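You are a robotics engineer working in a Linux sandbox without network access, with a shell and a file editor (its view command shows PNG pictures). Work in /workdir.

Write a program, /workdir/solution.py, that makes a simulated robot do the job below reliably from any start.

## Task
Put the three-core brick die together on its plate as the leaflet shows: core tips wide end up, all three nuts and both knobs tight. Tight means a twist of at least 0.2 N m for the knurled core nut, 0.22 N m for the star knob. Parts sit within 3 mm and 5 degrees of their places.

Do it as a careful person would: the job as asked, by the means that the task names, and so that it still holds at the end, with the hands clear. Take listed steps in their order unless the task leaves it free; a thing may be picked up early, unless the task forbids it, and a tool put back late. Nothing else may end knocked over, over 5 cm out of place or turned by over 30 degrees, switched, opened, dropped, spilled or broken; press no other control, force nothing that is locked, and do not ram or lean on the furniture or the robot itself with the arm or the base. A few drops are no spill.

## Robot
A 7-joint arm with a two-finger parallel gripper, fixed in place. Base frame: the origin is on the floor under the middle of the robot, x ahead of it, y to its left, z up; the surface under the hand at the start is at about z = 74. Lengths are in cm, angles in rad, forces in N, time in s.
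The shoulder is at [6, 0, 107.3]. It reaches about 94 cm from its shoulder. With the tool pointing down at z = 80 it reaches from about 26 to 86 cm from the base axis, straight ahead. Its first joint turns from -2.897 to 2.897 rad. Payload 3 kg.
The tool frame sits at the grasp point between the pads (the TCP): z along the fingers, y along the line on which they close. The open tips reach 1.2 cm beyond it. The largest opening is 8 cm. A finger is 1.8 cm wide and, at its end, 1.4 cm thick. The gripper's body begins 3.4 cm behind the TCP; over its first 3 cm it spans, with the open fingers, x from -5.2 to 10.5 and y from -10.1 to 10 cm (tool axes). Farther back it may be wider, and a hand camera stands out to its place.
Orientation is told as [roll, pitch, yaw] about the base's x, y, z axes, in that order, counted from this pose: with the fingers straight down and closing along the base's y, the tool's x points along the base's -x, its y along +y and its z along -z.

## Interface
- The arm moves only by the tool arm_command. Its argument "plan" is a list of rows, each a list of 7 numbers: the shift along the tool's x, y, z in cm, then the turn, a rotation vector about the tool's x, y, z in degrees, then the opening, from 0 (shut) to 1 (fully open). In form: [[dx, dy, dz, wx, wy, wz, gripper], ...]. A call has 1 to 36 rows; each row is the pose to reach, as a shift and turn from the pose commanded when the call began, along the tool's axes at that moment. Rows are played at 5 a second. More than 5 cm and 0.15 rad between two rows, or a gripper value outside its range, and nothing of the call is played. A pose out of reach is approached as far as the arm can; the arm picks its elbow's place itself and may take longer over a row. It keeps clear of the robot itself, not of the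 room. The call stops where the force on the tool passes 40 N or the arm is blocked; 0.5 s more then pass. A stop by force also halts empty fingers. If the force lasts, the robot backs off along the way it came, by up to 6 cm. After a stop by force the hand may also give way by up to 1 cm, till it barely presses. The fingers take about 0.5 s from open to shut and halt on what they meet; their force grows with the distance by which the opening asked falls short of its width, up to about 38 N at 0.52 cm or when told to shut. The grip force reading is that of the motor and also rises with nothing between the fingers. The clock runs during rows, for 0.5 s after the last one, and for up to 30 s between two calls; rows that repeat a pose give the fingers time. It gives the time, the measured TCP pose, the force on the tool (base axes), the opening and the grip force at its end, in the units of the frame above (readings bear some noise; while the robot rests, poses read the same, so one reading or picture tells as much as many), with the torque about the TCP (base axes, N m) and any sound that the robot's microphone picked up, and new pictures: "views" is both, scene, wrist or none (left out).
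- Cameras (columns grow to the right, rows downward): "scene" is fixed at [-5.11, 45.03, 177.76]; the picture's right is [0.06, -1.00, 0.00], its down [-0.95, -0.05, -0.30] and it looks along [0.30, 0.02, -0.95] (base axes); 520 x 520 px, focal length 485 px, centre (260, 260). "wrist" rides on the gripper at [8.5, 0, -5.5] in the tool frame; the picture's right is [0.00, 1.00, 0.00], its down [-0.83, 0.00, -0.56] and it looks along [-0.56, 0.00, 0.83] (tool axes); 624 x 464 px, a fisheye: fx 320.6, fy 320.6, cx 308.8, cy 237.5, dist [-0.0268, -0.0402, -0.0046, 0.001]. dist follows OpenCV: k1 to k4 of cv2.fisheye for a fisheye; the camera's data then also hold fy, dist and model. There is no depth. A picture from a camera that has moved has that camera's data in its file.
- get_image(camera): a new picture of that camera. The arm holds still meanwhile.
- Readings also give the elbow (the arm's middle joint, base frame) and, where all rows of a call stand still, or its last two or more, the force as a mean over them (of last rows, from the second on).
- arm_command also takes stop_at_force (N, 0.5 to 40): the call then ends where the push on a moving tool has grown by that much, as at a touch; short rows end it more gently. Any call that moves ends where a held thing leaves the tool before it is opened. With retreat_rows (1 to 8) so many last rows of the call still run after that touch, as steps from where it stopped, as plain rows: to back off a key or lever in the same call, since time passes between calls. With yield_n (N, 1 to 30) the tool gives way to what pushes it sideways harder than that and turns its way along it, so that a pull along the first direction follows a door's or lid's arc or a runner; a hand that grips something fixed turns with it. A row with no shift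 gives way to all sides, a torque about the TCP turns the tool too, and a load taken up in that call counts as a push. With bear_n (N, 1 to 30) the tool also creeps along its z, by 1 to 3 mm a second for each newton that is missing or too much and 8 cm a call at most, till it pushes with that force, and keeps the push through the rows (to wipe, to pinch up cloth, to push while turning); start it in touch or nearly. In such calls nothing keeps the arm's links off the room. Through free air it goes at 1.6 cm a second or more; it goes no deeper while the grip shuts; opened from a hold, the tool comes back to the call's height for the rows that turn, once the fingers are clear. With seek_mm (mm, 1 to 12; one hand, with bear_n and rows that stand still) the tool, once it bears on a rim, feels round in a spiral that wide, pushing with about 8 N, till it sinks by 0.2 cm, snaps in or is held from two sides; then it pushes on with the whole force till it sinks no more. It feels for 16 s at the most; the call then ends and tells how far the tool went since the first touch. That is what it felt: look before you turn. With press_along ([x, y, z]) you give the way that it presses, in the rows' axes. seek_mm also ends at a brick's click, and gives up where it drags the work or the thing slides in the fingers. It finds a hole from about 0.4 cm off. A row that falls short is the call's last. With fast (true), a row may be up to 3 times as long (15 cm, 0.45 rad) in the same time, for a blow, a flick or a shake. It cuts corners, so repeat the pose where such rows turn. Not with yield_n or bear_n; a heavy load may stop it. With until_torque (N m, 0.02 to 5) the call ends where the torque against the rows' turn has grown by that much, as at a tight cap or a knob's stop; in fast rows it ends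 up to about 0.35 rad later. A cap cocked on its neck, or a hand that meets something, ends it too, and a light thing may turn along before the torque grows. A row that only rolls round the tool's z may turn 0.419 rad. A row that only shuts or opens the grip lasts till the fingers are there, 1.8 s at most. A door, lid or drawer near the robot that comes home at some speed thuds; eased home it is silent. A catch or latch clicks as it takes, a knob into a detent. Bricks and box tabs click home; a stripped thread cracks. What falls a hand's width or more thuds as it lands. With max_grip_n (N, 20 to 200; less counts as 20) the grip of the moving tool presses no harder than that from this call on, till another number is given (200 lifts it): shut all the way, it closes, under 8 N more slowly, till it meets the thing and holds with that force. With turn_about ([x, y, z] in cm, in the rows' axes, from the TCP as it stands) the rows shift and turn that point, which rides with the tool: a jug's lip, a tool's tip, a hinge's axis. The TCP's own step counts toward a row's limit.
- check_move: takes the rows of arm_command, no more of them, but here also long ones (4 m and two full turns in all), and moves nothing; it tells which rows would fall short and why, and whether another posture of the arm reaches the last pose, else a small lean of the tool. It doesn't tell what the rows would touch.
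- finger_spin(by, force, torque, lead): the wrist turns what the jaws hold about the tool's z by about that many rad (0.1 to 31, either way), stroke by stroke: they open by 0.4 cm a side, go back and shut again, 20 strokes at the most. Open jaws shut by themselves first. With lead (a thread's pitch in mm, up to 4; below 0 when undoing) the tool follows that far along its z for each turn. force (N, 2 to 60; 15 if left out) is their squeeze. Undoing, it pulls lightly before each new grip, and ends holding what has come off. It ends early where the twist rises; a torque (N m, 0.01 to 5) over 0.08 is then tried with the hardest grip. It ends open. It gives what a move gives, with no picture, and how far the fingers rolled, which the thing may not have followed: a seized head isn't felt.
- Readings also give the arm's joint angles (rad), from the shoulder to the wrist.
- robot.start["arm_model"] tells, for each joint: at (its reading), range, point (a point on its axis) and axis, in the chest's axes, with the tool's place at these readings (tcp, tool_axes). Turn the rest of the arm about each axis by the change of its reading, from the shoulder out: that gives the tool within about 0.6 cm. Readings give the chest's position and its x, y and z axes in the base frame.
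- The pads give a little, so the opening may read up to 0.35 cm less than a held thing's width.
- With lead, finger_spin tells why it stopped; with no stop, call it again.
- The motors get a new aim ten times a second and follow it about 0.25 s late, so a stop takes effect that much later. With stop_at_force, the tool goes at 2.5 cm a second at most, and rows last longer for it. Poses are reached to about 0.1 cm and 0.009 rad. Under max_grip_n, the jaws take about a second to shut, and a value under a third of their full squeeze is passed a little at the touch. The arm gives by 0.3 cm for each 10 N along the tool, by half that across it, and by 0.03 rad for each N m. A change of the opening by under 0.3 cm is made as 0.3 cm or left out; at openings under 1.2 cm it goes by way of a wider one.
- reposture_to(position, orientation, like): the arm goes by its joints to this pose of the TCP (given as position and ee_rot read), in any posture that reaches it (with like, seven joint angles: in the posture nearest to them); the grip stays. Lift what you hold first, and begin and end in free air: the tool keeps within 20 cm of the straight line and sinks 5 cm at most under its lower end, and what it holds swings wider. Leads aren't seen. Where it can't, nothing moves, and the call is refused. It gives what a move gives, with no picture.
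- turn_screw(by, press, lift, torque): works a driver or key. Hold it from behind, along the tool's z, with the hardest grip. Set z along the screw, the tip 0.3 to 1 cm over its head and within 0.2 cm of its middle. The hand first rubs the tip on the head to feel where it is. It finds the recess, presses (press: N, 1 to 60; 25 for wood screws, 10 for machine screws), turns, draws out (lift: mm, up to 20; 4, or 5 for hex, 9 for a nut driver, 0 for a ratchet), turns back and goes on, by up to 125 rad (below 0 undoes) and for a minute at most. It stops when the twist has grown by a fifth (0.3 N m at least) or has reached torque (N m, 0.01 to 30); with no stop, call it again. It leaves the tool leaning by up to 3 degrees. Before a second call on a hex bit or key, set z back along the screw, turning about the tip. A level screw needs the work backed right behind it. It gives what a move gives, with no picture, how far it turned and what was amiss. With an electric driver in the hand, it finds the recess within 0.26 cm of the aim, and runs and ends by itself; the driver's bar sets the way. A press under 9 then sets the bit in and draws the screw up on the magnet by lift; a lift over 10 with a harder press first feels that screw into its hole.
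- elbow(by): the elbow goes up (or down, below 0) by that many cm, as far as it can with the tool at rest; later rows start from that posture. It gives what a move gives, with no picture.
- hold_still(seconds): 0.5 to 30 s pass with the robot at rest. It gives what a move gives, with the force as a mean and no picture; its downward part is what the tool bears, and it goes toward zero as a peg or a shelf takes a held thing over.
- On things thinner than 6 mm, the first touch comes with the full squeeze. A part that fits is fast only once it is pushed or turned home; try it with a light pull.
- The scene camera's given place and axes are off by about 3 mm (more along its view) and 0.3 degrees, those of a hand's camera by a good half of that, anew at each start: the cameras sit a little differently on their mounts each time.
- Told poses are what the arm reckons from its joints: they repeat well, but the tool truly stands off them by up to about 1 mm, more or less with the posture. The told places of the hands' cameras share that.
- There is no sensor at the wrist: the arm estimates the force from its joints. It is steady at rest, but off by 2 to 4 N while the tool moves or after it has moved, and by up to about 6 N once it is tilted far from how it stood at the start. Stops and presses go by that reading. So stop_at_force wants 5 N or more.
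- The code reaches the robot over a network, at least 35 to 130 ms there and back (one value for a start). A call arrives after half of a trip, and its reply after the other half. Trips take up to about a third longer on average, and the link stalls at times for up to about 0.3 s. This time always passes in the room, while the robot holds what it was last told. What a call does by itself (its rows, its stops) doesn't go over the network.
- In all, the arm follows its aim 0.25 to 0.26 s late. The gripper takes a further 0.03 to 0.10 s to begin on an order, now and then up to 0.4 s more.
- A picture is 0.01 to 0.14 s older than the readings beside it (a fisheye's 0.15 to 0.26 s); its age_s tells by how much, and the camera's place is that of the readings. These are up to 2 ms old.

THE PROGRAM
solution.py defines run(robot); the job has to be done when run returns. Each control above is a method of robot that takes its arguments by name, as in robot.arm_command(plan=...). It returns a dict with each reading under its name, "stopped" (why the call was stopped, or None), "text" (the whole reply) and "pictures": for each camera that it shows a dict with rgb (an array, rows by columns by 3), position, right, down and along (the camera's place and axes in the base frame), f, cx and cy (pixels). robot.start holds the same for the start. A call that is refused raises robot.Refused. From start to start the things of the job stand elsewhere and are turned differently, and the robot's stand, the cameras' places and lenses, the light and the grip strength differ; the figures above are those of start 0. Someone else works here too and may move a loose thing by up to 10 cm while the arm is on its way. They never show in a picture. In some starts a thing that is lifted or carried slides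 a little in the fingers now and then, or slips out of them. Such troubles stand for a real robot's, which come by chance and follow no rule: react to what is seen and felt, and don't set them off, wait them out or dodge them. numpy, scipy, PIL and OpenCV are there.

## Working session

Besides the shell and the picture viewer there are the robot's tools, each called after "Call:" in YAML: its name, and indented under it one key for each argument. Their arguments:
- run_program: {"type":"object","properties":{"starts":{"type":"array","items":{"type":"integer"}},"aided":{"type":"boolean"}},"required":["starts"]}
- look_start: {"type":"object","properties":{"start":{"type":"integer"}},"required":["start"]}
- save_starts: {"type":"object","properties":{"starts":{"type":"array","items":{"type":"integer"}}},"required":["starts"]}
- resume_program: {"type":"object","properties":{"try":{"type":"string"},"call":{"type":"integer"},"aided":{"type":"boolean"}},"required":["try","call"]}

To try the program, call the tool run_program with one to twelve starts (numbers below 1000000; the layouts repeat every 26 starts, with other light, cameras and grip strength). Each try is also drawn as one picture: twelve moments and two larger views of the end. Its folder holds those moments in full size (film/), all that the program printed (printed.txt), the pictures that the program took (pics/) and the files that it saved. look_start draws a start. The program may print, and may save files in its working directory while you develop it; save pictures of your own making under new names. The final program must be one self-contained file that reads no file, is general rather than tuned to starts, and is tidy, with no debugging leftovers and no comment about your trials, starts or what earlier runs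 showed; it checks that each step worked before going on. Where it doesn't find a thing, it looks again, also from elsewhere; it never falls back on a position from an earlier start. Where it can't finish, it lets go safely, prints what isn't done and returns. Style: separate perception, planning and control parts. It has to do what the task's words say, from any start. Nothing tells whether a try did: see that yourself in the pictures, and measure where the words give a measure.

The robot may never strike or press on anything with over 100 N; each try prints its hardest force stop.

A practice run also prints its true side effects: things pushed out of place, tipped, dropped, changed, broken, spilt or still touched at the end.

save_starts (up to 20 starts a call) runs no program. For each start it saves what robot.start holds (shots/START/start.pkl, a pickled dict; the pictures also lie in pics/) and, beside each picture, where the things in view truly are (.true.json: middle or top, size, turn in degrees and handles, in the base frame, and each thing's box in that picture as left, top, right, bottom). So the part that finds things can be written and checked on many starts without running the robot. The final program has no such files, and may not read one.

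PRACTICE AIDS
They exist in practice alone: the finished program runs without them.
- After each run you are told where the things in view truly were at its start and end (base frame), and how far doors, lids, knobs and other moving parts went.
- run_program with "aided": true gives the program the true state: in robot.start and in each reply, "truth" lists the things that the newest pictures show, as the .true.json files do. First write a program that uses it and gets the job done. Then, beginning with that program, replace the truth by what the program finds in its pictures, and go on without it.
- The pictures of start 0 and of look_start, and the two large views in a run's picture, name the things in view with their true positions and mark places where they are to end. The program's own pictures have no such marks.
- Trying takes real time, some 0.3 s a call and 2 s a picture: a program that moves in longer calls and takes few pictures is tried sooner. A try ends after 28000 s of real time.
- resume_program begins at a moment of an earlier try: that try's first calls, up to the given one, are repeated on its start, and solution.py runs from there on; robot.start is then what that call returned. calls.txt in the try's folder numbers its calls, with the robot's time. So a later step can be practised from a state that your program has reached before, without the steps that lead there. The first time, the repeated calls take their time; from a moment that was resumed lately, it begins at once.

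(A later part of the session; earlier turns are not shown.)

```bash
cd /workdir && cat src/10_head.py src/50_arm.py src/60_job.py
```

```text
"""Assembles the three-core brick die in the order of its leaflet.

Perception fits edge models of the plate and the parts to the pictures, planning
chooses parts, grips and paths, and control moves the arm and checks each step.
Lengths are in cm, angles in rad, forces in N; a pose is a 4 x 4 matrix.
"""
import math
from contextlib import suppress
from dataclasses import dataclass
from functools import lru_cache
from itertools import islice, product

import cv2
import numpy as np
from scipy.spatial.transform import Rotation

# =============================================================================
# Poses
# =============================================================================

TOOL_DOWN = np.diag([-1.0, 1.0, -1.0])


def pose(position=(0, 0, 0), rotation=None):
    matrix = np.eye(4)
    matrix[:3, 3] = position
    if rotation is not None:
        matrix[:3, :3] = rotation
    return matrix


def turn(vector):
    return Rotation.from_rotvec(vector).as_matrix()


def flat_pose(x, y, z, yaw=0.0):
    return pose((x, y, z), turn((0, 0, yaw)))


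def hand_pose(position, yaw, lean=0.0, roll=0.0):
    """The tool pointing down, its camera looking along yaw, its fingers leaning towards the camera."""
    return pose(position, turn((0, 0, yaw)) @ turn((roll, 0, 0)) @ turn((0, lean, 0)) @ TOOL_DOWN)


def from_twist(twist):
    return pose(twist[:3], turn(twist[3:]))


def to_twist(matrix):
    return np.r_[matrix[:3, 3], Rotation.from_matrix(matrix[:3, :3]).as_rotvec()]


def inverse(matrix):
    rotation = matrix[:3, :3].T
    return pose(-rotation @ matrix[:3, 3], rotation)


def apply(matrix, points):
    return np.asarray(points, float) @ matrix[:3, :3].T + matrix[:3, 3]


def shifted(matrix, shift):
    return pose(shift) @ matrix


def raised(matrix, height):
    return shifted(matrix, (0, 0, height))


def azimuth(vector):
    return math.atan2(vector[1], vector[0])


def yaw_of(matrix):
    return azimuth(matrix[:3, 0])


def hand_angles(tool):
    """The yaw, lean and roll of a tool pose, as hand_pose takes them."""
    yaw, roll, lean = Rotation.from_matrix(tool[:3, :3] @ TOOL_DOWN).as_euler("ZXY")
    return np.array([yaw, lean, roll])


def heading(yaw):
    return np.array([math.cos(yaw), math.sin(yaw), 0.0])


def wrap(angle, period=2 * math.pi):
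    return (angle + period / 2) % period - period / 2


def distance(first, second):
    """The distance between two places as seen from above."""
    return math.hypot(first[0] - second[0], first[1] - second[1])


def unit(vectors):
    return vectors / (np.linalg.norm(vectors, axis=-1, keepdims=True) + 1e-12)


# =============================================================================
# Control: the arm
# =============================================================================

AIM_SLACK = np.array([0.06, 0.06, 0.06, 0.005, 0.005, 0.005])
ROWS_PER_CALL = 36
THREAD_PITCH_MM = 1.25
SEATED_TORQUE, FULL_TORQUE = 0.3, 0.45
USUAL_POSTURE, USUAL_REACH = (-0.35, 0.0, 2.5, 0.0, 1.0, 0.0), 42.0


class Setback(Exception):
    """A step went wrong in a way that a fresh look and another try may mend."""


class Slipped(Setback):
    """The part is no longer between the fingers."""


class Askew(Setback):
    """The part has to be put down and gripped afresh."""


class Stuck(Exception):
    """The job cannot go on."""


class Arm:
    """Moves the tool to poses in the base frame, and notices when a held part is lost."""

    def __init__(self, robot):
        self.robot = robot
        self.opening = FULL_OPENING
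        self.held_width = None
        self.mount_error = np.zeros(6)
        self.read(robot.start)

    def read(self, reply, aim=None):
        """Takes in a reply; the commanded pose is taken to be aim, as far as the reading allows."""
        rotation = Rotation.from_euler("xyz", reply["ee_rot"]).as_matrix()
        self.tool = pose(reply["position"], rotation @ TOOL_DOWN)
        self.width = reply["gripper_width"]
        self.joints = reply["joint angles"]
        self.aim = self.tool
        if aim is not None and not reply["stopped"]:
            gap = to_twist(inverse(self.tool) @ aim)
            self.aim = self.tool @ from_twist(gap.clip(-AIM_SLACK, AIM_SLACK))
        self.reply = reply  #dev
        if reply["stopped"] and 'torque' not in reply["stopped"]: note('      stopped:', reply["stopped"][11:75], reply['position'], reply['ft_force'], self.width)  #dev
        if self.held_width and self.width < 0.5 * self.held_width:
            self.held_width = None
            raise Slipped("the part slipped out of the fingers")
        return reply

    @property
    def yaw(self):
        return hand_angles(self.tool)[0]

    @property
    def wrist_turn(self):
        return wrap(wrist_turn(self.tool) + self.joints[6]) - self.joints[6]

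    @property
    def wound(self):
        """Whether the shoulder or the wrist is flipping over, which runs a joint against its end."""
        return abs(self.joints[2]) > 1.3 or abs(self.joints[4]) > 1.8 or self.joints[5] < -0.5

    def play(self, poses, **options):
        twists = [to_twist(inverse(self.aim) @ p) for p in poses]
        share = self.opening / FULL_OPENING
        plan = [[*t[:3].tolist(), *np.degrees(t[3:]).tolist(), float(share)] for t in twists]
        try:
            return self.read(self.robot.arm_command(plan=plan, **options), poses[-1])
        except self.robot.Refused as refusal:
            raise Setback(f"a move was refused ({refusal})") from refusal

    def move(self, poses, step, **options):
        """Goes through the poses in straight lines; tells whether nothing stopped the arm."""
        rows, last = [], self.aim
        for goal in poses:
            twist = to_twist(inverse(last) @ goal)
            size = max(np.linalg.norm(twist[:3]) / step, np.linalg.norm(twist[3:]) / 0.145)
            count = max(1, math.ceil(size))
            rows += [not_too_near(last @ from_twist(twist * (k + 1) / count)) for k in range(count)]
            last = goal
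        while rows:
            turns = [np.linalg.norm(to_twist(inverse(self.aim) @ row)[3:]) for row in rows[:ROWS_PER_CALL]]
            count = next((k for k, angle in enumerate(turns) if angle > 2.9), len(turns))
            if self.play(rows[:count], **options)["stopped"]:
                self.play([self.aim] * 2)
                return False
            if self.miss(rows[count - 1]) > 1.5:
                return False
            rows = rows[count:]
        return True

    def miss(self, goal):
        """How far the tool is from a pose, a turn counting by its sweep at 10 cm."""
        gap = to_twist(inverse(self.tool) @ goal)
        return max(np.linalg.norm(gap[:3]), 10 * np.linalg.norm(gap[3:]))

    def rise(self, height):
        return self.move([raised(self.aim, min(height, 1.0)), raised(self.aim, height)], 2.0)

    def unwind(self):
        """Goes back to the usual posture, high up and near the shoulder, where nothing is in the way."""
        note('   X unwind', self.joints, self.tool[:3, 3], hand_angles(self.tool))  #dev
        away = bearing(self.tool[:3, 3])
        place, above = SHOULDER + USUAL_REACH * heading(away), raised(self.aim, max(1.0, 100 - self.aim[2, 3]))
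        self.move([above, pose(place, above[:3, :3])], 2.0)
        with suppress(self.robot.Refused):
            self.read(self.robot.reposture_to(position=place.tolist(), orientation=[0, 0, away],
                                              like=[away, *USUAL_POSTURE]))
        note('      unwound', self.joints, self.tool[:3, 3])  #dev

    def open(self, opening):
        self.held_width = None
        self.opening = min(opening, FULL_OPENING)
        self.play([self.aim] * 2)

    def shut(self):
        self.opening = 0.0
        self.play([self.aim] * 3)
        self.held_width = self.width

    def feel_in(self):
        """Presses the held part on and feels round until it sinks."""
        self.play([self.aim] * 3, bear_n=12, seek_mm=4)
        self.aim = self.tool

    def screw(self):
        """Screws on what is between the jaws for a while, and ends open; tells whether it has met its stop."""
        self.held_width = None
        reply = self.read(self.robot.finger_spin(by=31, force=40, torque=SEATED_TORQUE, lead=THREAD_PITCH_MM))
        self.opening = min(self.width, FULL_OPENING)
        note('      spin', reply['time'], reply['fingers rolled'], reply['strokes'], reply['position'], reply['ee_rot'], self.width, reply['stopped'])  #dev
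        return "rose to the torque" in (reply["stopped"] or "")

    def twist(self, torque):
        """One slow stroke with the hardest grip, and back with open jaws; tells whether it met the torque."""
        opening = self.opening
        self.shut()
        start = self.aim
        reply = self.play([start @ flat_pose(0, 0, 0, 0.05 * k) for k in range(1, 25)], until_torque=torque)
        note('      twist', torque, '%.2f' % wrap(hand_angles(start)[0] - self.yaw), reply['gripper_force'], bool(reply['stopped']))  #dev
        self.open(opening)
        note('      torque %.3f' % (reply['torque'][2] - self.reply['torque'][2]), reply['torque'][2])  #dev
        self.move([start], 0.5)
        return "torque" in (reply["stopped"] or "")

    def look(self):
        reply = self.play([self.aim] * 2, views="wrist")
        view = View(reply["pictures"]["wrist"], self.width, self.mount_error)
        keep(view, self)  #dev
        return view


# =============================================================================
# Control: the job
# =============================================================================

SURVEY_Z = 105.0
SURVEY_SPOTS = ((-26, -9), (26, -9), (0, -9), (30, 8), (-30, 8), (-28, -20), (28, -20), (0, 8), (46, -6), (-46, -6))
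SURVEY_YAWS = (0.0, 1.6, -1.2)
HOME_GAP, THREAD_GAP = 0.16, 0.1
TRIES = 8


class Job:
    """Finds the parts and mounts them one by one, checking each before the next."""

    def __init__(self, robot):
        self.robot = robot
        self.arm = Arm(robot)
        self.bench = None
        self.held = None
        self.in_hand = None

    # Getting about and looking round

    def try_to_travel(self, goal):
        """Takes the hand, and what it holds, to a pose over whatever stands in the way; tells if it got there."""
        arm, bench, goal = self.arm, self.bench, not_too_near(goal)
        if arm.wound:
            arm.unwind()
        body, step = hand_points(max(arm.opening, arm.width)), 3.0
        if self.held:
            body, step = np.vstack([body, apply(self.in_hand, part_points(self.held))]), 1.2
        if bench:
            relief = Relief(bench.models(), 1.5, TABLE_Z + bench.tallest_loose() - 0.6)
        else:
            relief = Relief([], 0, SURVEY_Z - 3)
        unhindered = arm.move(plan_route(arm.aim, arm.wrist_turn, goal, body, relief, step), 1.3 * step)
        arrived = unhindered and (arm.miss(goal) < 0.3 or arm.move([goal], step) and arm.miss(goal) < 0.4)
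        if not arrived: note('      short', goal[:3, 3], hand_angles(goal), '%.2f' % arm.miss(goal), arm.joints, [l for l in arm.reply['text'].split('\n') if 'reach' in l])  #dev
        if bench and not arrived:
            bench.failures.append(goal)
        return arrived

    def travel(self, goal):
        if not self.try_to_travel(goal):
            raise Setback("the arm did not get to its goal")

    def look_from(self, place, yaw, lean=0.0):
        """A view from near a place; from wherever the arm has got to, if it falls short."""
        self.try_to_travel(hand_pose(within_reach(place, 72), yaw, lean))
        return self.arm.look()

    def find_plate(self, guesses):
        """Looks for the plate at each guess, and then to both sides of the last."""
        sides = [SHOULDER + 55 * heading(bearing(guesses[-1]) + side) for side in (0.5, -0.5, 1, -1)]
        for guess in guesses + sides:
            away = bearing(guess)
            view = self.look_from(np.r_[(guess - 6 * heading(away))[:2], SURVEY_Z], away, 0.25)
            for plate in detect(view, [PLATE], guess, 25):
                note('plate', plate.score, plate.place)  #dev
                behind = plate.pose[:3, 1] @ heading(bearing(plate.place)) > 0
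                return Thing(PLATE, plate.footing @ flat_pose(0, 0, 0, 0 if behind else math.pi))
        raise Stuck("the plate was not found")

    def survey(self):
        """Finds the plate and the leaflet, calibrates the wrist camera, and finds the parts."""
        scene = View(self.robot.start["pictures"]["scene"])
        middle = scene.on_level(scene.centre, TABLE_Z)
        plate = self.find_plate([thing.place for thing in detect(scene, [PLATE], middle, 35)] + [middle])
        away = yaw_of(plate.pose) + math.pi / 2
        view = self.look_from(apply(plate.pose, (0, 3, SURVEY_Z - TABLE_Z)), away, 0.2)
        leaflet = detect_leaflet(view, plate) or Thing(LEAFLET, plate.pose @ flat_pose(0, 18, 0))
        self.bench = Bench(plate, leaflet)
        yaws = away + np.array([-1.3, -0.4, 0.6, 1.6])
        views = [self.look_from(plate.place + 3 * heading(yaw) + (0, 0, 16), yaw) for yaw in yaws]
        self.arm.mount_error, plate.pose = calibrate_mount(views, PLATE.shape, plate.pose)
        note('leaflet', tw(inverse(plate.pose) @ leaflet.pose), 'mount', self.arm.mount_error, 'plate', repr(to_twist(plate.pose).round(4).tolist()).replace(',', ''))  #dev
        self.search(SURVEY_SPOTS, 0.0, lambda: all(self.bench.sure_of(k) >= self.bench.wanted(k) for k in PARTS))

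    def search(self, spots, yaw, done):
        """Looks over the table from above one spot after another, until done."""
        bench = self.bench
        yaw += yaw_of(bench.plate.pose) + math.pi / 2
        for spot in spots:
            if done():
                return
            above = apply(bench.plate.pose, (*spot, 26))
            bench.update(self.look_from(above, yaw, 0.2), above + 5 * heading(yaw), 27)
            note('  survey', spot, [len(bench.of_kind(k)) for k in PARTS])  #dev

    def search_for(self, kind, round_number):
        """Looks for a missing part, which may have fallen over, from the nearest spots first."""
        bench = self.bench
        here = apply(inverse(bench.plate.pose), self.arm.tool[:3, 3])
        if round_number:
            bench.fallen.add(kind)
        spots = [tuple(here[:2])] + sorted(SURVEY_SPOTS, key=lambda spot: distance(spot, here))
        self.search(spots, SURVEY_YAWS[round_number % len(SURVEY_YAWS)], lambda: bench.sure_of(kind))

    def fit_plate(self, view, seat):
        """The plate as this view shows it, most true to the seat; follows it if it has been moved."""
        bench = self.bench
        shape, frame = bench.assembly(), bench.plate.pose @ seat.pose
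        freedom = np.array([0.15, 0.15, 0.08, 0.002, 0.002, 0.004])
        fit = fit_pose([view], shape, bench.plate.pose, freedom, (), (5, 3, 2, 2), frame)
        note('      plate %.2f' % fit.support, fit.count, tw(inverse(frame) @ fit.pose @ seat.pose))  #dev
< truncated lines 363-365 >
...2, 8, 5, 3, 2), frame)
        if wide.support > max(0.5, fit.support + 0.15):
            bench.plate = Thing(PLATE, wide.pose)
            return wide.pose
        if fit.support > 0.3:
            return fit.pose
        bench.plate = self.find_plate([bench.plate.place])
        raise Setback("the plate is not where it was")

    # Taking a part and putting it down

    def choose(self, kind):
        """The best grip or push for a part of this kind; looks for one if none is known."""
        bench = self.bench
        for round_number in range(len(SURVEY_YAWS) + 1):
            self.search_for(kind, round_number)
            plan = plan_handling(bench, bench.candidates(), self.arm.yaw)
            if plan and bench.failures_like(plan.tool) <= round_number:
                return plan
            for thing in bench.of_kind(kind):
                thing.score = min(thing.score, SURE_SCORE)
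        raise Stuck(f"no {kind.name} was found that can be gripped")

    def approach(self, kind):
        """Goes to look at a loose part from close by; gives the grip or push for it, and the view."""
        arm, bench, confirmed = self.arm, self.bench, None
        for _ in range(TRIES):
            plan = self.choose(kind)
            note('  ', type(plan).__name__, plan.thing.place, 'rest', kind.rests.index(plan.thing.rest), 'r %.0f' % distance(plan.thing.place, SHOULDER), 'turn %.2f' % wrist_turn(plan.tool), hand_angles(plan.tool)[1:], 'open', plan.opening, 'regrips', getattr(plan, 'regrips', 0), 'cost %.1f' % getattr(plan, 'cost', 0))  #dev
            seen_before = plan.thing is confirmed
            arm.opening = plan.opening
            self.travel(raised(plan.tool, LOOK_HEIGHT))
            view = arm.look()
            bench.update(view, plan.thing.place, 13)
            confirmed = bench.nearest(kind, plan.thing.place, 1.5)
            note('      seen', confirmed and (round(float(confirmed.score), 2), kind.rests.index(confirmed.rest), confirmed.place - plan.thing.place))  #dev
            if confirmed is None or confirmed.score < DOUBTFUL_SCORE and not seen_before:
                bench.failures.append(plan.tool)
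                continue
            plan = plan_handling(bench, [confirmed], arm.yaw)
            if plan and arm.miss(raised(plan.tool, LOOK_HEIGHT)) < 5:
                return plan, view
            if plan and seen_before:
                self.travel(raised(plan.tool, LOOK_HEIGHT))
                return plan, view
        raise Setback(f"the {kind.name} was not where it had been seen")

    def lower_fingers(self, plan):
        arm = self.arm
        arm.opening = plan.opening
        arm.move([raised(plan.tool, 5)] * 2, 1.5)
        if not arm.move([plan.tool], 0.5, stop_at_force=12) or arm.miss(plan.tool) > 0.5:
            raise Setback(f"the fingers did not get down to the {plan.thing.kind.name}")

    def push(self, push):
        arm = self.arm
        self.lower_fingers(push)
        arm.move([push.end], 0.3, stop_at_force=20)
        push.thing.pose = shifted(push.outcome, (arm.tool - push.end)[:3, 3] * (1, 1, 0))
        arm.move([shifted(arm.aim, -0.4 * heading(azimuth((push.end - push.tool)[:3, 3])))], 0.5)
        arm.rise(LOOK_HEIGHT)

    def take(self, grip, view):
        arm, bench, thing = self.arm, self.bench, grip.thing
        kind = thing.kind
        self.lower_fingers(grip)
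        bench.loose.remove(thing)
        close, others = arm.look(), bench.models()
        freedom = np.array([0.3, 0.3, 0.1, 0, 0, 0.03 * bool(thing.rest.period)])
        fit = fit_pose([view, close], kind.shape, thing.pose, freedom, others, (4, 3, 2, 2), thing.footing)
        still = fit_pose([close], kind.shape, fit.pose, freedom / 10, others, (2,), thing.footing)
        if still.support < 0.5:
            fit = still = fit_pose([close], kind.shape, fit.pose, freedom / 4, others, (8, 5, 3, 2), thing.footing)
        note('      at part %.2f %.2f' % (fit.support, still.support), tw(inverse(thing.pose) @ fit.pose))  #dev
        if still.support < 0.3:
            raise Setback(f"the {kind.name} is not between the fingers")
        arm.shut()
        note('      width', arm.width, grip.width)  #dev
        narrowest = min(grip.width, *kind.size) if grip.regrips else grip.width
        if not narrowest - 0.45 < arm.width < grip.width + 0.3:
            arm.open(grip.opening)
            raise Setback(f"the fingers did not shut on the {kind.name}")
        self.held, self.in_hand = kind, settle_in_jaws(kind, inverse(close.tool) @ fit.pose)

    def let_go(self):
        self.held = None
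        self.arm.open(self.arm.width + 1.4)

    def look_at_held(self):
        """Finds how the part sits in the jaws; gives the view, and whether the part was made out."""
        view = self.arm.look()
        fit = fit_in_hand(view, self.held, self.in_hand)
        self.in_hand = inverse(view.tool) @ fit.pose
        view.hand.append((self.held.shape, fit.pose))
        return view, fit.support > 0.3

    def put_aside(self):
        """Sets the held part down on a free place within easy reach, as upright as the hand can."""
        arm, bench, kind, hover = self.arm, self.bench, self.held, None
        for _ in range(4):
            plan = plan_putting_down(bench, kind, self.in_hand, arm.tool)
            if plan is None:
                raise Stuck(f"there is no free place for the {kind.name}")
            put, thing = plan
            note('   aside', thing.place, 'rest', kind.rests.index(thing.rest), 'turn %.2f' % wrist_turn(put), hand_angles(put)[1:], plan_landing(kind, self.in_hand))  #dev
            arrived, hover = hover is not None and arm.miss(raised(put, 3)) < 3, raised(put, 3)
            if arrived:
                break
            if not self.try_to_travel(hover):
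                raise Askew(f"the {kind.name} could not be taken to a free place")
            bench.update(self.look_at_held()[0], thing.place, 12)
        arm.move([raised(put, 1.5)] * 2, 0.5)
        arm.move([raised(put, -0.1)], 0.3, stop_at_force=10)
        note('      put %.2f' % (arm.tool - put)[2, 3])  #dev
        self.let_go()
        bench.loose.append(thing)
        if thing.rest is not kind.upright:
            bench.fallen.add(kind)
        arm.rise(LOOK_HEIGHT)

    def fetch(self, kind):
        """Gets a part of this kind into a grip for mounting, by way of better places if need be."""
        for _ in range(TRIES):
            plan, view = self.approach(kind)
            self.bench.failures.append(plan.tool)
            if isinstance(plan, Push):
                self.push(plan)
                continue
            self.take(plan, view)
            self.bench.failures.pop()
            dev_hook(self, plan)  #dev
            if not plan.regrips:
                return
            self.put_aside()
        raise Setback(f"the {kind.name} could not be gripped upright")

    # Mounting

    def offset(self, home):
        """Where the held part is, counted from the pose home."""
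        return (inverse(home) @ self.arm.tool @ self.in_hand)[:3, 3]

    def aim_at(self, seat):
        """Looks at the held part and the plate; gives the plate's pose and the part's on its seat."""
        view, made_out = self.look_at_held()
        pitch = math.acos(min(1.0, -self.in_hand[2, 2]))
        if not made_out or pitch > (0.05 if seat.thread else 0.1):
            raise Askew(f"the {seat.kind.name} sits askew in the fingers")
        plate = self.fit_plate(view, seat)
        return plate, turned_like(plate @ seat.pose, seat.kind, view.tool @ self.in_hand)

    def press_home(self, seat, plate, home):
        """Lowers the held part over its guides, feeling for them where it is held up."""
        arm, poses = self.arm, way_in(seat, plate, home, self.in_hand)
        arm.move([poses[0]] * 2, 0.5)
        arm.move(poses[1:], 0.3, stop_at_force=14)
        gaps = [math.inf, self.offset(home)[2] - seat.thread]
        note('      down %.2f' % gaps[-1], arm.reply['ft_force'], self.offset(home))  #dev
        while (THREAD_GAP if seat.thread else HOME_GAP) < gaps[-1] < gaps[-2] - 0.1:
            arm.feel_in()
            gaps.append(self.offset(home)[2] - seat.thread)
            note('      felt %.2f' % gaps[-1], arm.reply['ft_force'], self.offset(home))  #dev
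        return gaps[-1] <= HOME_GAP

    def insert(self, seat):
        """Brings the held part down on its seat, or on to its thread; gives the seat's pose."""
        arm, bench = self.arm, self.bench
        for tries_left in (3, 2, 1, 0):
            offset = self.offset(bench.plate.pose @ seat.pose)
            if math.hypot(*offset[:2]) < 0.8 and offset[2] < seat.guide + 0.3:
                _, home = self.aim_at(seat)
                if self.offset(home)[2] - seat.thread <= HOME_GAP and math.hypot(*self.offset(home)[:2]) < 0.3:
                    return home
                arm.move([raised(arm.aim, seat.guide + HEADROOM - offset[2])], 0.5)
            if tries_left:
                home = bench.plate.pose @ plan_mounting(bench, seat, self.in_hand, arm.yaw)
                self.travel(raised(way_in(seat, bench.plate.pose, home, self.in_hand)[0], HEADROOM - 0.4))
                plate, home = self.aim_at(seat)
                if self.press_home(seat, plate, home):
                    return home
        raise Askew(f"the {seat.kind.name} did not go on to its seat")

    def tighten(self, kind, home):
        """Screws the part home, until it has twice been felt to take a torque or the pads only slip on it."""
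        arm = self.arm
        for _ in range(5):
            stopped = arm.screw()
            if arm.width < 0.8 * kind.size[0]:
                raise Slipped("the part is no longer between the fingers")
            self.held = None
            place = apply(home, (0, 0, kind.grip_z + 0.35))
            turning_back = [hand_pose(place, bearing(place) + share * arm.wrist_turn) for share in (0.5, 0, 0)]
            arm.move(turning_back, 0.5, stop_at_force=12)
            if (stopped or arm.twist(SEATED_TORQUE)) and (arm.twist(FULL_TORQUE) or arm.twist(SEATED_TORQUE)):
                arm.twist(FULL_TORQUE)
                return
        print(f"A {kind.name} was turned with the hardest grip, but its torque could not be felt.")

    def find_on_seat(self, seat):
        """The part that is on a seat or its guides, and whether it is down; looks from two sides."""
        arm, bench, kind = self.arm, self.bench, seat.kind
        above = apply(bench.plate.pose @ seat.pose, (0, 0, kind.grip_z + LOOK_HEIGHT))
        yaw, caught = yaw_of(bench.plate.pose) + math.pi / 2, None
        for swing in (None, 0.7, -0.7):
            if swing or distance(arm.tool[:3, 3], above) > 4:
                self.travel(hand_pose(above, yaw + (swing or 0)))
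            view = arm.look()
            plate = self.fit_plate(view, seat)
            fit = fit_on_seat(view, kind, plate @ seat.pose, seat.guide, [(bench.assembly(), plate)])
            off = to_twist(inverse(plate @ seat.pose) @ fit.pose)
            note('      sits %.2f' % fit.support, fit.count, tw(from_twist(off)))  #dev
            if fit.support > 0.5 and np.abs(off[:3]).max() < 0.2:
                return Thing(kind, fit.pose, 1.0), True
            if fit.support > 0.6:
                caught = Thing(kind, fit.pose, 1.0)
        return caught, False

    def look_for_lost(self, seat):
        """Looks for a part that has left the fingers: on the table around, on its seat, and on the die."""
        arm, bench, place = self.arm, self.bench, self.arm.tool[:3, 3]
        note('   slipped at', arm.reply['time'], place, 'plate frame', apply(inverse(bench.plate.pose), place))  #dev
        carried, self.held, part = arm.tool @ self.in_hand, None, None
        bench.fallen.add(seat.kind)
        arm.rise(max(2.0, TABLE_Z + 16 - place[2]))
        arm.open(FULL_OPENING)
        yaw = bearing(place)
        view = self.look_from(np.r_[(place + 3 * heading(yaw))[:2], TABLE_Z + 18], yaw)
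        bench.update(view, place, 20)
        if distance(place, apply(bench.plate.pose, seat.pose[:3, 3])) < 5:
            part, _ = self.find_on_seat(seat)
        if part is None and bench.over_plate(place, 2):
            below = flat_pose(*carried[:2, 3], TABLE_Z, yaw_of(carried))
            part = fit_on_die(view, seat.kind, below, bench.fixtures())
        if part and not bench.is_mounted(part):
            bench.lodge(part)

    def try_to_mount(self, seat, setback):
        """One try at a step, after mending what the last setback left behind."""
        arm, bench, kind = self.arm, self.bench, seat.kind
        if isinstance(setback, Slipped):
            self.look_for_lost(seat)
        elif isinstance(setback, Askew):
            self.put_aside()
        elif setback and not self.held:
            arm.rise(LOOK_HEIGHT)
            bench.update(arm.look(), arm.tool[:3, 3], 13)
        if not self.held:
            self.fetch(kind)
        home = self.insert(seat)
        if seat.thread:
            self.tighten(kind, home)
        else:
            self.let_go()
        arm.rise(LOOK_HEIGHT)
        part, down = self.find_on_seat(seat)
        if part is None:
            raise Slipped("the part is not on its seat")
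        if not down:
            bench.lodge(part)
            raise Setback(f"the {kind.name} is not down on its seat")

    def mount(self, seat):
        last_setback = None
        for _ in range(TRIES):
            try:
                self.try_to_mount(seat, last_setback)
                return self.bench.fill(seat)
            except Setback as setback:
                print(f"Trying again at the {seat.kind.name}: {setback}.")
                note('SETBACK', setback)  #dev
                last_setback = setback
        raise Stuck(f"the {seat.kind.name} could not be mounted")

    def work(self):
        self.survey()
        dev_skip(self)  #dev
        for seat in list(self.bench.open_seats):
            note(seat.kind.name, seat.pose[:2, 3], 't', self.arm.reply['time'])  #dev
            self.mount(seat)

    def withdraw(self):
        """Sets down whatever is still in the hand, on a free place or else right there, and takes the hand clear."""
        arm = self.arm
        for _ in range(3):
            if self.held and arm.held_width:
                with suppress(Setback, Stuck):
                    self.put_aside()
        with suppress(Setback):
            if arm.held_width:
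                arm.move([raised(arm.aim, TABLE_Z + 1.4 - arm.aim[2, 3])], 0.5, stop_at_force=8)
                self.let_go()
            arm.rise(8)


def run(robot):
    job = Job(robot)
    try:
        job.work()
        print("The die is assembled.")
    except (Stuck, Setback, robot.Refused) as trouble:
        seats = job.bench.open_seats if job.bench else leaflet_steps()
        print(f"Stopped: {trouble}. Not mounted: {', '.join(seat.kind.name for seat in seats)}.")
    finally:
        job.withdraw()
```

```bash
cd /workdir && ls runs/035_start100 | head -20; cat runs/035_start100/printed.txt | tail -30; grep -n -A60 "^core nut" runs/035_start100/log.txt | sed -n 1,120p | cut -c1-200; grep -c "X unwind" runs/035*/log.txt; grep "short \[" runs/035*/log.txt
```

```text
calls.txt
film
film.png
log.txt
pics
printed.txt
solution.py
v001.pkl
v002.pkl
v003.pkl
v004.pkl
v005.pkl
v006.pkl
v007.pkl
v008.pkl
v009.pkl
v010.pkl
v011.pkl
v012.pkl
v013.pkl
Trying again at the short liner: the fingers did not shut on the short liner.
The die is assembled.
115:core nut [-7.2  0. ] t 294.9
116-   Grip [68.89  8.13 74.64] rest 0 r 63 turn 0.52 [0. 0.] open 4.85 regrips 0 cost 0.1
117-      (v038)
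118-      seen (0.94, 0, array([-0.01, -0.01,  0.  ]))
119-      (v039)
120-      at part 0.90 0.90 [-2 -2 3 0 -0 -0]
121-      width 2.59 2.65
122-      (v040)
123-      in hand core nut firm 0.88 [-1 0 -1 0 0 -0]
124-      plate 0.75 1017 [-1 2 5 -1 1 1]
125-      down -0.08 [-1.6, -0.7, 3.7] [0.06 0.02 0.68]
126-      spin 389.6 17.628 7 [40.11, 50.02, 81.9] [-0.009, 0.012, -1.274] 4.03 None
127-      twist 0.3 1.20 23.7 False
128-      torque -0.010 -0.04
129-      spin 467.5 17.977 7 [40.06, 50.19, 81.6] [-0.01, -0.003, -1.3] 4.1 None
130-      twist 0.3 1.20 23.7 False
131-      torque 0.110 0.05
132-      spin 562.6 11.764 10 [40.18, 50.02, 82.06] [-0.009, 0.002, 2.723] 4.02 None
133-      twist 0.3 0.37 23.9 True
134-      torque -0.060 -0.03
135-      twist 0.45 1.19 24.4 False
136-      torque 0.020 0.14
137-      twist 0.3 1.20 23.8 False
138-      torque 0.140 0.12
139-      spin 624.6 4.049 4 [40.0, 50.15, 81.94] [0.002, 0.005, 1.033] 4.05 the twist at the wrist rose to the torque asked for
140-      twist 0.45 1.20 24.3 False
141-      torque 0.130 0.14
142-      twist 0.3 1.20 23.8 False
143-      torque 0.170 0.04
144-      spin 727.5 14.643 10 [40.2, 50.07, 81.96] [-0.002, 0.004, 3.084] 4.03 None
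145-      twist 0.3 0.51 24.0 True
146-      torque 0.050 -0.06
147-      twist 0.45 1.19 24.6 False
148-      torque 0.180 0.02
149-      twist 0.3 0.02 23.6 True
150-      torque 0.010 0.02
151-      twist 0.45 1.19 23.9 False
152-      torque 0.170 0.1
153-      (v041)
154-      plate 0.80 1156 [1 4 -2 1 0 -1]
155-      sits 0.91 76 [0 1 6 0 0 0]
156:core nut [0. 0.] t 769.6
157-   Grip [71.69 23.09 74.65] rest 0 r 70 turn 0.52 [0. 0.] open 4.85 regrips 0 cost 0.1
158-      (v042)
159-      seen (1.04, 0, array([0.  , 0.05, 0.  ]))
160-      (v043)
161-      at part 0.93 0.93 [-2 -1 3 -0 -0 0]
162-      width 2.59 2.65
163-      (v044)
164-      in hand core nut firm 0.88 [-1 1 -1 0 -0 -0]
165-      plate 0.80 1053 [1 3 0 1 1 -1]
166-      down -0.01 [-2.1, -1.3, 4.3] [-0.   -0.01  0.75]
167-      spin 859.4 17.977 7 [45.16, 44.95, 82.07] [-0.003, -0.002, -1.422] 4.1 None
168-      twist 0.3 1.20 23.9 False
169-      torque -0.010 0.02
170-      spin 935.2 17.977 7 [45.15, 44.93, 81.52] [-0.011, -0.004, -1.423] 3.94 None
171-      twist 0.3 0.54 24.3 True
172-      torque -0.040 -0.08
173-      twist 0.45 1.19 24.1 False
174-      torque 0.160 0.27
175-      twist 0.3 1.19 24.1 False
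176-      torque 0.190 0.09
177-      spin 1031.8 14.835 6 [45.04, 45.05, 81.86] [-0.005, 0.005, -1.398] 3.95 None
178-      twist 0.3 0.10 23.9 True
179-      torque -0.080 -0.15
180-      twist 0.45 1.18 24.1 False
181-      torque 0.210 0.19
182-      twist 0.3 0.14 24.3 True
183-      torque 0.000 -0.03
184-      twist 0.45 1.19 23.7 False
185-      torque 0.090 0.18
186-      (v045)
187-      plate 0.82 1204 [2 1 1 0 0 -0]
188-      sits 0.93 77 [-2 -1 -0 0 -0 0]
189:core nut [7.2 0. ] t 1071.3
190-   Grip [68.22 41.3  74.65] rest 0 r 75 turn 0.26 [0. 0.] open 4.85 regrips 0 cost 0.0
191-      (v046)
192-      seen (1.07, 0, array([-0.01, -0.01, -0.  ]))
193-      (v047)
194-      at part 0.91 0.89 [-2 -2 5 0 -0 0]
195-      width 2.58 2.65
196-      (v048)
197-      in hand core nut firm 0.88 [-0 0 -0 -0 0 0]
198-      plate 0.81 1091 [-1 -2 -2 1 0 -1]
199-      down -0.02 [-2.5, -2.4, 6.0] [ 0.04 -0.01  0.74]
200-      spin 1154.1 18.151 7 [50.25, 39.89, 81.96] [-0.012, -0.003, -1.599] 4.03 None
201-      twist 0.3 1.20 23.7 False
202-      torque -0.040 -0.1
203-      spin 1230.8 17.977 7 [50.2, 39.89, 81.47] [-0.016, 0.002, -1.541] 4.06 None
204-      twist 0.3 0.60 24.0 True
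205-      torque -0.050 -0.02
206-      twist 0.45 0.32 23.9 True
207-      torque 0.010 -0.02
208-      twist 0.45 1.20 24.2 False
209-      torque 0.040 0.05
210-      (v049)
211-      plate 0.79 1213 [2 -2 1 1 1 0]
212-      sits 0.92 77 [-7 -3 -4 0 -0 0]
213-short liner [-6.67 -6.9 ] t 1265.8
214-   Grip [22.87 59.24 75.49] rest 0 r 62 turn 0.79 [0. 0.] open 4.0 regrips 0 cost 0.7
215-      (v050)
216-      seen (1.06, 0, array([-0.01, -0.05, -0.01]))
217-      (v051)
218-      at part 0.88 0.81 [0 -0 -0 0 -0 -0]
219-      width 1.79 1.8
220-      (v052)
221-      in hand short liner firm 0.82 [-1 0 -0 -1 -2 0]
222-      plate 0.74 658 [-4 -2 -0 1 -0 -3]
223-      down -0.01 [-2.6, -0.1, 0.0] [ 0.01 -0.01 -0.01]
224-      (v053)
225-      plate 0.72 793 [-4 -0 -2 1 -1 -4]
226-      sits 0.94 101 [1 -0 -7 0 2 1]
227-short liner [ 6.67 -6.9 ] t 1298.0
228-   Grip [29.81 69.06 75.49] rest 0 r 73 turn 1.98 [0. 0.] open 4.0 regrips 0 cost 0.6
229-      (v054)
230-      seen (1.07, 0, array([ 0.03, -0.04,  0.  ]))
231-      (v055)
232-      at part 0.87 0.81 [0 -0 1 -0 0 -2]
233-      width 1.79 1.8
234-      (v056)
runs/035_start100/log.txt:0
runs/035_start104/log.txt:0
runs/035_start107/log.txt:0
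runs/035_start109/log.txt:0
runs/035_start111/log.txt:0
runs/035_start117/log.txt:0
runs/035_start118/log.txt:0
runs/035_start119/log.txt:0
runs/035_start122/log.txt:0
runs/035_start123/log.txt:0
runs/035_start124/log.txt:0
runs/035_start95/log.txt:0
```

```bash
cd /workdir && cat src/20_shapes.py src/25_kit.py
```

```text
# =============================================================================
# The kit: each part has its origin in the middle of its underside, x along it
# =============================================================================

TABLE_Z = 74.0
PLATE_HEIGHT = 2.2
NOTCH_DEPTH = 1.24
WALL_X, WALL_Y = 13.6, 6.9
CORE_PITCH = 7.2
ROD_TOP = 6.2
DOWEL_HEIGHT = 1.4
CORNER_PIN_HEIGHT = 3.9
LINER_X, DOWEL_SPAN = 6.675, 4.0
STUD_HEIGHT = 5.0
POST_HEIGHT = 2.9
LEAFLET_SIDE, LEAFLET_SLOPE = 29.7, math.radians(62)


class Shape:
    """A rigid thing: sharp edges to look for, and convex solids that hide what lies behind."""

    def __init__(self):
        self.points = np.zeros((0, 3))
        self.tangents = np.zeros((0, 3))
        self.cones = []
        self.knees = []
        self.solids = []
        self.hulls = []

    def add_edge(self, points, tangents):
        self.points = np.vstack([self.points, points])
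        self.tangents = np.vstack([self.tangents, unit(np.broadcast_to(tangents, points.shape))])

    def add_line(self, start, end):
        start, end = np.array(start, float), np.array(end, float)
        length = np.linalg.norm(end - start)
        count = int(np.clip(length / 0.25, 5, 12 + length * 1.5))
        share = np.linspace(0.15, length - 0.15, count)[:, None] / length
        self.add_edge(start + share * (end - start), end - start)

    def add_outline(self, corners, z):
        for start, end in zip(corners, corners[1:] + corners[:1]):
            self.add_line((*start, z), (*end, z))

    def add_ring(self, x, y, z, radius, lobes=0, depth=0.0):
        count = int(12 + 16 * radius)
        angle = np.arange(count) * 2 * math.pi / count

        def rim(a):
            r = radius + depth * np.cos(lobes * a)
            return np.c_[x + r * np.cos(a), y + r * np.sin(a), np.full(count, z)]

        self.add_edge(rim(angle), rim(angle + 0.01) - rim(angle - 0.01))

    def add_block(self, low, high, edges=True):
        (x0, y0, z0), (x1, y1, z1) = low, high
        self.solids.append(np.c_[np.vstack([np.eye(3), -np.eye(3)]), [x1, y1, z1, -x0, -y0, -z0]])
        self.hulls.append(np.array(list(product(*zip(low, high))), float))
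        if edges:
            corners = [(x0, y0), (x1, y0), (x1, y1), (x0, y1)]
            self.add_outline(corners, z1)
            self.add_outline(corners, z0)
            for corner in corners:
                self.add_line((*corner, z0), (*corner, z1))

    def add_cone(self, x, y, z0, z1, r0, r1=None, outline=True):
        r1 = r0 if r1 is None else r1
        angle = np.arange(12) * math.pi / 6
        slope = (r1 - r0) / (z1 - z0)
        normals = np.c_[np.cos(angle), np.sin(angle), np.full(12, -slope)]
        sides = np.c_[normals, normals @ (x, y, z0) + 0.96 * r0] / math.hypot(1, slope)
        self.solids.append(np.vstack([sides, (0, 0, 1, z1), (0, 0, -1, -z0)]))
        self.hulls.append(np.vstack([normals * (r, r, 0) + (x, y, z) for z, r in ((z0, r0), (z1, r1))]))
        if outline:
            self.cones.append((x, y, z0, z1, r0, r1))

    def add_pin(self, x, y, z0, z1, radius, tip_radius):
        self.add_cone(x, y, z0, z1 - 0.15, radius)
        if tip_radius > 0.2:
            self.add_ring(x, y, z1, tip_radius)

    def add_knee(self, below, knee, above):
        """A blunt edge of a turned profile, which shows only where it is part of the outline."""
        out = np.array([heading(angle) for angle in np.arange(36) * math.pi / 18])
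        normals = [(z1 - z0) * out + (0, 0, r0 - r1) for (z0, r0), (z1, r1) in ((below, knee), (knee, above))]
        self.knees.append((knee[1] * out + (0, 0, knee[0]), np.cross((0, 0, 1), out), *normals))

    def add_shape(self, other, place):
        """Joins another shape to this one, at a pose that is turned about z only."""
        back, rotation = inverse(place), place[:3, :3]
        self.add_edge(apply(place, other.points), other.tangents @ rotation.T)
        self.cones += [(*apply(place, (x, y, z0)), z1 + place[2, 3], r0, r1)
                       for x, y, z0, z1, r0, r1 in other.cones]
        self.solids += [np.c_[planes[:, :3] @ back[:3, :3], planes[:, 3] - planes[:, :3] @ back[:3, 3]]
                        for planes in other.solids]
        self.hulls += [apply(place, hull) for hull in other.hulls]

    def edges_from(self, eye):
        """The sharp edges, and the outlines of the round faces as seen from eye."""
        points, tangents = [self.points], [self.tangents]
        for x, y, z0, z1, r0, r1 in self.cones:
            radius_at_eye = r0 + (r1 - r0) * (eye[2] - z0) / (z1 - z0)
            ratio = radius_at_eye / (math.hypot(eye[0] - x, eye[1] - y) + 1e-9)
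            if abs(ratio) > 0.95:
                continue
            share = np.linspace(0.15, 0.85, int(3 + 1.5 * (z1 - z0)))[:, None]
            for side in (-1, 1):
                out = heading(math.atan2(eye[1] - y, eye[0] - x) + side * math.acos(ratio))
                start, end = (x, y, z0) + r0 * out, (x, y, z1) + r1 * out
                points.append(start + share * (end - start))
                tangents.append(np.tile(unit(end - start), (len(share), 1)))
        for ring, around, below, above in self.knees:
            outline = ((eye - ring) * below).sum(axis=1) * ((eye - ring) * above).sum(axis=1) < 0
            points.append(ring[outline])
            tangents.append(around[outline])
        return np.vstack(points), np.vstack(tangents)

    def hides(self, eye, points, margin):
        """Which points lie behind this shape, grown by margin, as seen from eye."""
        hidden = np.zeros(len(points), bool)
        rays = points - eye
        for planes in self.solids:
            room = planes[:, 3] + margin - planes[:, :3] @ eye
            rate = rays @ planes[:, :3].T
            rate[np.abs(rate) < 1e-9] = 1e-9
            crossing = room / rate
            enter = np.where(rate < 0, crossing, 0.0).max(axis=1).clip(0)
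            leave = np.where(rate > 0, crossing, 1.0).min(axis=1).clip(max=1)
            hidden |= enter < leave
        return hidden


def plate_shape():
    shape, top = Shape(), PLATE_HEIGHT
    floor = top - NOTCH_DEPTH
    outer = [(-17, -9), (17, -9), (17, 9), (-17, 9)]
    half = [(12.7, -6), (12.7, -0.87), (14.57, -0.87), (14.57, 0.87), (12.7, 0.87), (12.7, 6)]
    shape.add_outline(outer, top)
    shape.add_outline(half + [(-x, -y) for x, y in half], top)
    for s in (-1, 1):
        def block(x0, x1, y0, y1, z0, z1, edges=False):
            corners = np.array([(s * x0, s * y0, z0), (s * x1, s * y1, z1)])
            shape.add_block(corners.min(axis=0), corners.max(axis=0), edges)

        block(-17, 17, 6, 9, 0, top)
        block(12.7, 17, 0.87, 9, 0, top)
        block(12.7, 17, -9, -0.87, 0, top)
        block(14.57, 17, -9, 9, 0, top)
        block(12.7, 17, -9, 9, 0, floor)
        block(-0.63, 0.63, 6.03, 7.77, top, top + POST_HEIGHT, edges=True)
        shape.add_pin(0, s * WALL_Y, top + POST_HEIGHT, top + STUD_HEIGHT, 0.4, 0.3)
        for t in (-1, 1):
            shape.add_ring(t * 15.7, s * 7.5, top, 0.5)
            shape.add_pin(t * WALL_X, s * WALL_Y, top, top + CORNER_PIN_HEIGHT, 0.29, 0.15)
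            for x in (LINER_X - DOWEL_SPAN, LINER_X + DOWEL_SPAN):
                shape.add_pin(t * x, s * WALL_Y, top, top + DOWEL_HEIGHT, 0.29, 0.15)
    return shape


def bar_shape(length, width, height, holes=(), rods=()):
    shape = Shape()
    shape.add_block((-length / 2, -width / 2, 0), (length / 2, width / 2, height))
    for x, radius in holes:
        shape.add_ring(x, 0, height, radius)
        shape.add_ring(x, 0, 0, radius)
    for x in rods:
        shape.add_pin(x, 0, height, ROD_TOP, 0.4, 0.3)
    return shape


def round_shape(profile, bore):
    """A turned part with a bore, from its (height, radius) profile."""
    shape = Shape()
    for z, radius in (profile[-1], profile[0]):
        shape.add_ring(0, 0, z, radius)
        shape.add_ring(0, 0, z, bore)
    for (z0, r0), (z1, r1) in zip(profile, profile[1:]):
        shape.add_cone(0, 0, z0, z1, r0, r1, outline=z1 - z0 > 0.3)
    for corners in zip(profile, profile[1:], profile[2:]):
        shape.add_knee(*corners)
    return shape


def nut_shape(hub, top, radius, lobes=0, depth=0.0):
    """A round or lobed head on a narrower hub, with a threaded bore."""
    shape = Shape()
    for z in (hub, top):
        shape.add_ring(0, 0, z, radius, lobes, depth)
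    for z, ring in ((top, 0.42), (0, 0.42), (0, 0.9)):
        shape.add_ring(0, 0, z, ring)
    shape.add_cone(0, 0, 0, hub, 0.9, outline=False)
    shape.add_cone(0, 0, hub, top, radius - 0.7 * depth, outline=not lobes)
    for angle in np.linspace(0, 2 * math.pi, lobes, endpoint=False):
        shape.add_cone(*(radius + depth - 0.64) * heading(angle)[:2], hub, top, 0.64, outline=False)
    return shape


def leaflet_shape(length):
    """A sheet that leans back from its foot, as a flight of narrow steps."""
    shape = Shape()
    for y in np.arange(0, LEAFLET_SIDE * math.cos(LEAFLET_SLOPE), 0.5):
        top = (y + 0.5) * math.tan(LEAFLET_SLOPE) + 1
        shape.add_block((-length / 2, y, 0), (length / 2, y + 2, top), edges=False)
    return shape


def finger_blocks(opening):
    blocks = []
    for y0, y1, z0, z1, x in ((0, 1.45, -0.9, 1.1, 0.9), (0.9, 2.1, -2.2, -0.9, 1.0),
                              (0.9, 2.7, -3.4, -1.6, 1.05)):
        y0, y1 = y0 + opening / 2, y1 + opening / 2
        blocks += [((-x, y0, z0), (x, y1, z1)), ((-x, -y1, z0), (x, -y0, z1))]
    return blocks


def hand_shape(opening):
    """What the wrist camera sees of the gripper, in the tool frame."""
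    shape = Shape()
    for low, high in [((-3.0, -10, -9), (2.2, 10, -3.4)), *finger_blocks(opening)]:
        shape.add_block(low, high, edges=False)
    return shape


@dataclass(eq=False)
class Kind:
    """One sort of part: its model, its body's size, and how it is gripped.

    The TCP is at the height grip_z of an upright part and at one of turn_z of a
    fallen one. A reversible part is the same upside down.
    """
    name: str
    shape: Shape
    colour: str
    size: tuple
    period: float = math.pi
    grip_z: float = 0.0
    turn_z: tuple = ()
    reversible: bool = False
    tumbles: tuple = ()

    def __post_init__(self):
        self.round = self.size[0] == self.size[1]
        self.middle = np.array([0, 0, self.size[2] / 2])
        self.corners = np.vstack(self.shape.hulls) if self.round else \
            self.middle + np.array(list(product((-0.5, 0.5), repeat=3))) * self.size
        self.upright = Rest(self, (0, 0, 0), regrips=0, settle=0.45 if self.round else 0.2)
        self.rests = [self.upright] + [Rest(self, *tumble) for tumble in self.tumbles]

    def angles_to_rests(self, ups):
        """The angles between directions of the part's own and the one that is up in each rest."""
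        x, y, z = np.atleast_2d(ups).T
        x, y = (0 * x, np.hypot(x, y)) if self.round else (abs(x), abs(y))
        folded = np.c_[x, y, abs(z) if self.reversible else z]
        return np.arccos((folded @ np.array([rest.up for rest in self.rests]).T).clip(-1, 1))


class Rest:
    """A way to lie on a level surface, reached from upright by a turn.

    A part that is let go within the angle settle of it falls into it, and has to
    be gripped and turned regrips times to get upright again.
    """

    def __init__(self, kind, rotation_vector, regrips, settle):
        rotation = turn(rotation_vector)
        self.kind, self.up, self.regrips, self.settle = kind, rotation[2], regrips, settle
        corners = kind.corners @ rotation.T
        low, high = corners.min(axis=0), corners.max(axis=0)
        self.size = high - low
        self.pose = pose(-np.r_[(low + high)[:2] / 2, low[2]], rotation)
        self.lying = abs(self.up[2]) < 0.9
        self.period = kind.period if not self.lying else math.pi if kind.reversible else 2 * math.pi


ON_SIDE, ON_HEAD, ON_END = (math.pi / 2, 0, 0), (math.pi, 0, 0), (0, -math.pi / 2, 0)
ON_CONE, ON_PROP = (math.atan2(1.0, 0.6), 0, 0), (0.95, 0, 0)
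ROD_WIDTH = 0.8

PLATE = Kind("plate", plate_shape(), "grey", (34, 18, PLATE_HEIGHT))
LEAFLET = Kind("leaflet", leaflet_shape(44), "grey", (42, 1, 0), period=2 * math.pi)
BRIDGE = Kind("core bridge", bar_shape(29, 1.6, 1.2, rods=(-CORE_PITCH, 0, CORE_PITCH)),
              "grey", (29, 1.6, 1.2), grip_z=4.6, turn_z=(4.6, 5.2, 5.7),
              tumbles=[(ON_SIDE, 1, 0.1), (ON_PROP, 1, 0.0)])
SLEEVE = Kind("core sleeve", round_shape([(0, 0.9), (1.8, 0.9)], 0.44),
              "black", (1.8, 1.8, 1.8), period=0, grip_z=2.0, turn_z=(0.4, 0.9, 1.4),
              reversible=True, tumbles=[(ON_SIDE, 1, 0.3)])
TIP = Kind("core tip", round_shape([(0, 1.1), (1.0, 1.7), (2.12, 1.7), (2.2, 1.62)], 0.44),
           "grey", (3.4, 3.4, 2.2), period=0, grip_z=1.9, turn_z=(1.2, 1.6),
           tumbles=[(ON_CONE, 1, 0.2), (ON_SIDE, 1, 0.3), (ON_HEAD, 2, 0.4)])
NUT = Kind("core nut", nut_shape(0.3, 1.3, 1.32), "brass", (2.65, 2.65, 1.3), period=0, grip_z=1.45,
           turn_z=(0.35, 0.8, 1.25), tumbles=[(ON_SIDE, 1, 0.2), (ON_HEAD, 2, 0.4)])
SHORT_LINER = Kind("short liner", bar_shape(11.9, 1.8, 3, [(-DOWEL_SPAN, 0.35), (DOWEL_SPAN, 0.35)]),
                   "grey", (11.9, 1.8, 3), grip_z=2.7, turn_z=(0.8, 1.5, 2.2),
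                   reversible=True, tumbles=[(ON_SIDE, 2, 0.2), (ON_END, 1, 0.015)])
LONG_LINER = Kind("long liner", bar_shape(15.6, 1.8, 3, [(-WALL_Y, 0.35), (WALL_Y, 0.35)]),
                  "grey", (15.6, 1.8, 3), grip_z=2.7, turn_z=(0.8, 1.5, 2.2),
                  reversible=True, tumbles=[(ON_SIDE, 2, 0.2), (ON_END, 1, 0.015)])
CLAMP = Kind("clamp bar", bar_shape(29, 1.8, 1, [(-WALL_X, 0.35), (0, 0.45), (WALL_X, 0.35)]),
             "blue", (29, 1.8, 1), grip_z=1.45, reversible=True, tumbles=[(ON_SIDE, 1, 0.2)])
KNOB = Kind("star knob", nut_shape(0.5, 1.6, 1.67, lobes=6, depth=0.13), "red", (3.4, 3.4, 1.6),
            period=math.pi / 3, grip_z=1.6, turn_z=(0.6, 1.0, 1.5), tumbles=[(ON_SIDE, 1, 0.2), (ON_HEAD, 2, 0.4)])
PARTS = (BRIDGE, SLEEVE, TIP, NUT, SHORT_LINER, LONG_LINER, CLAMP, KNOB)
```

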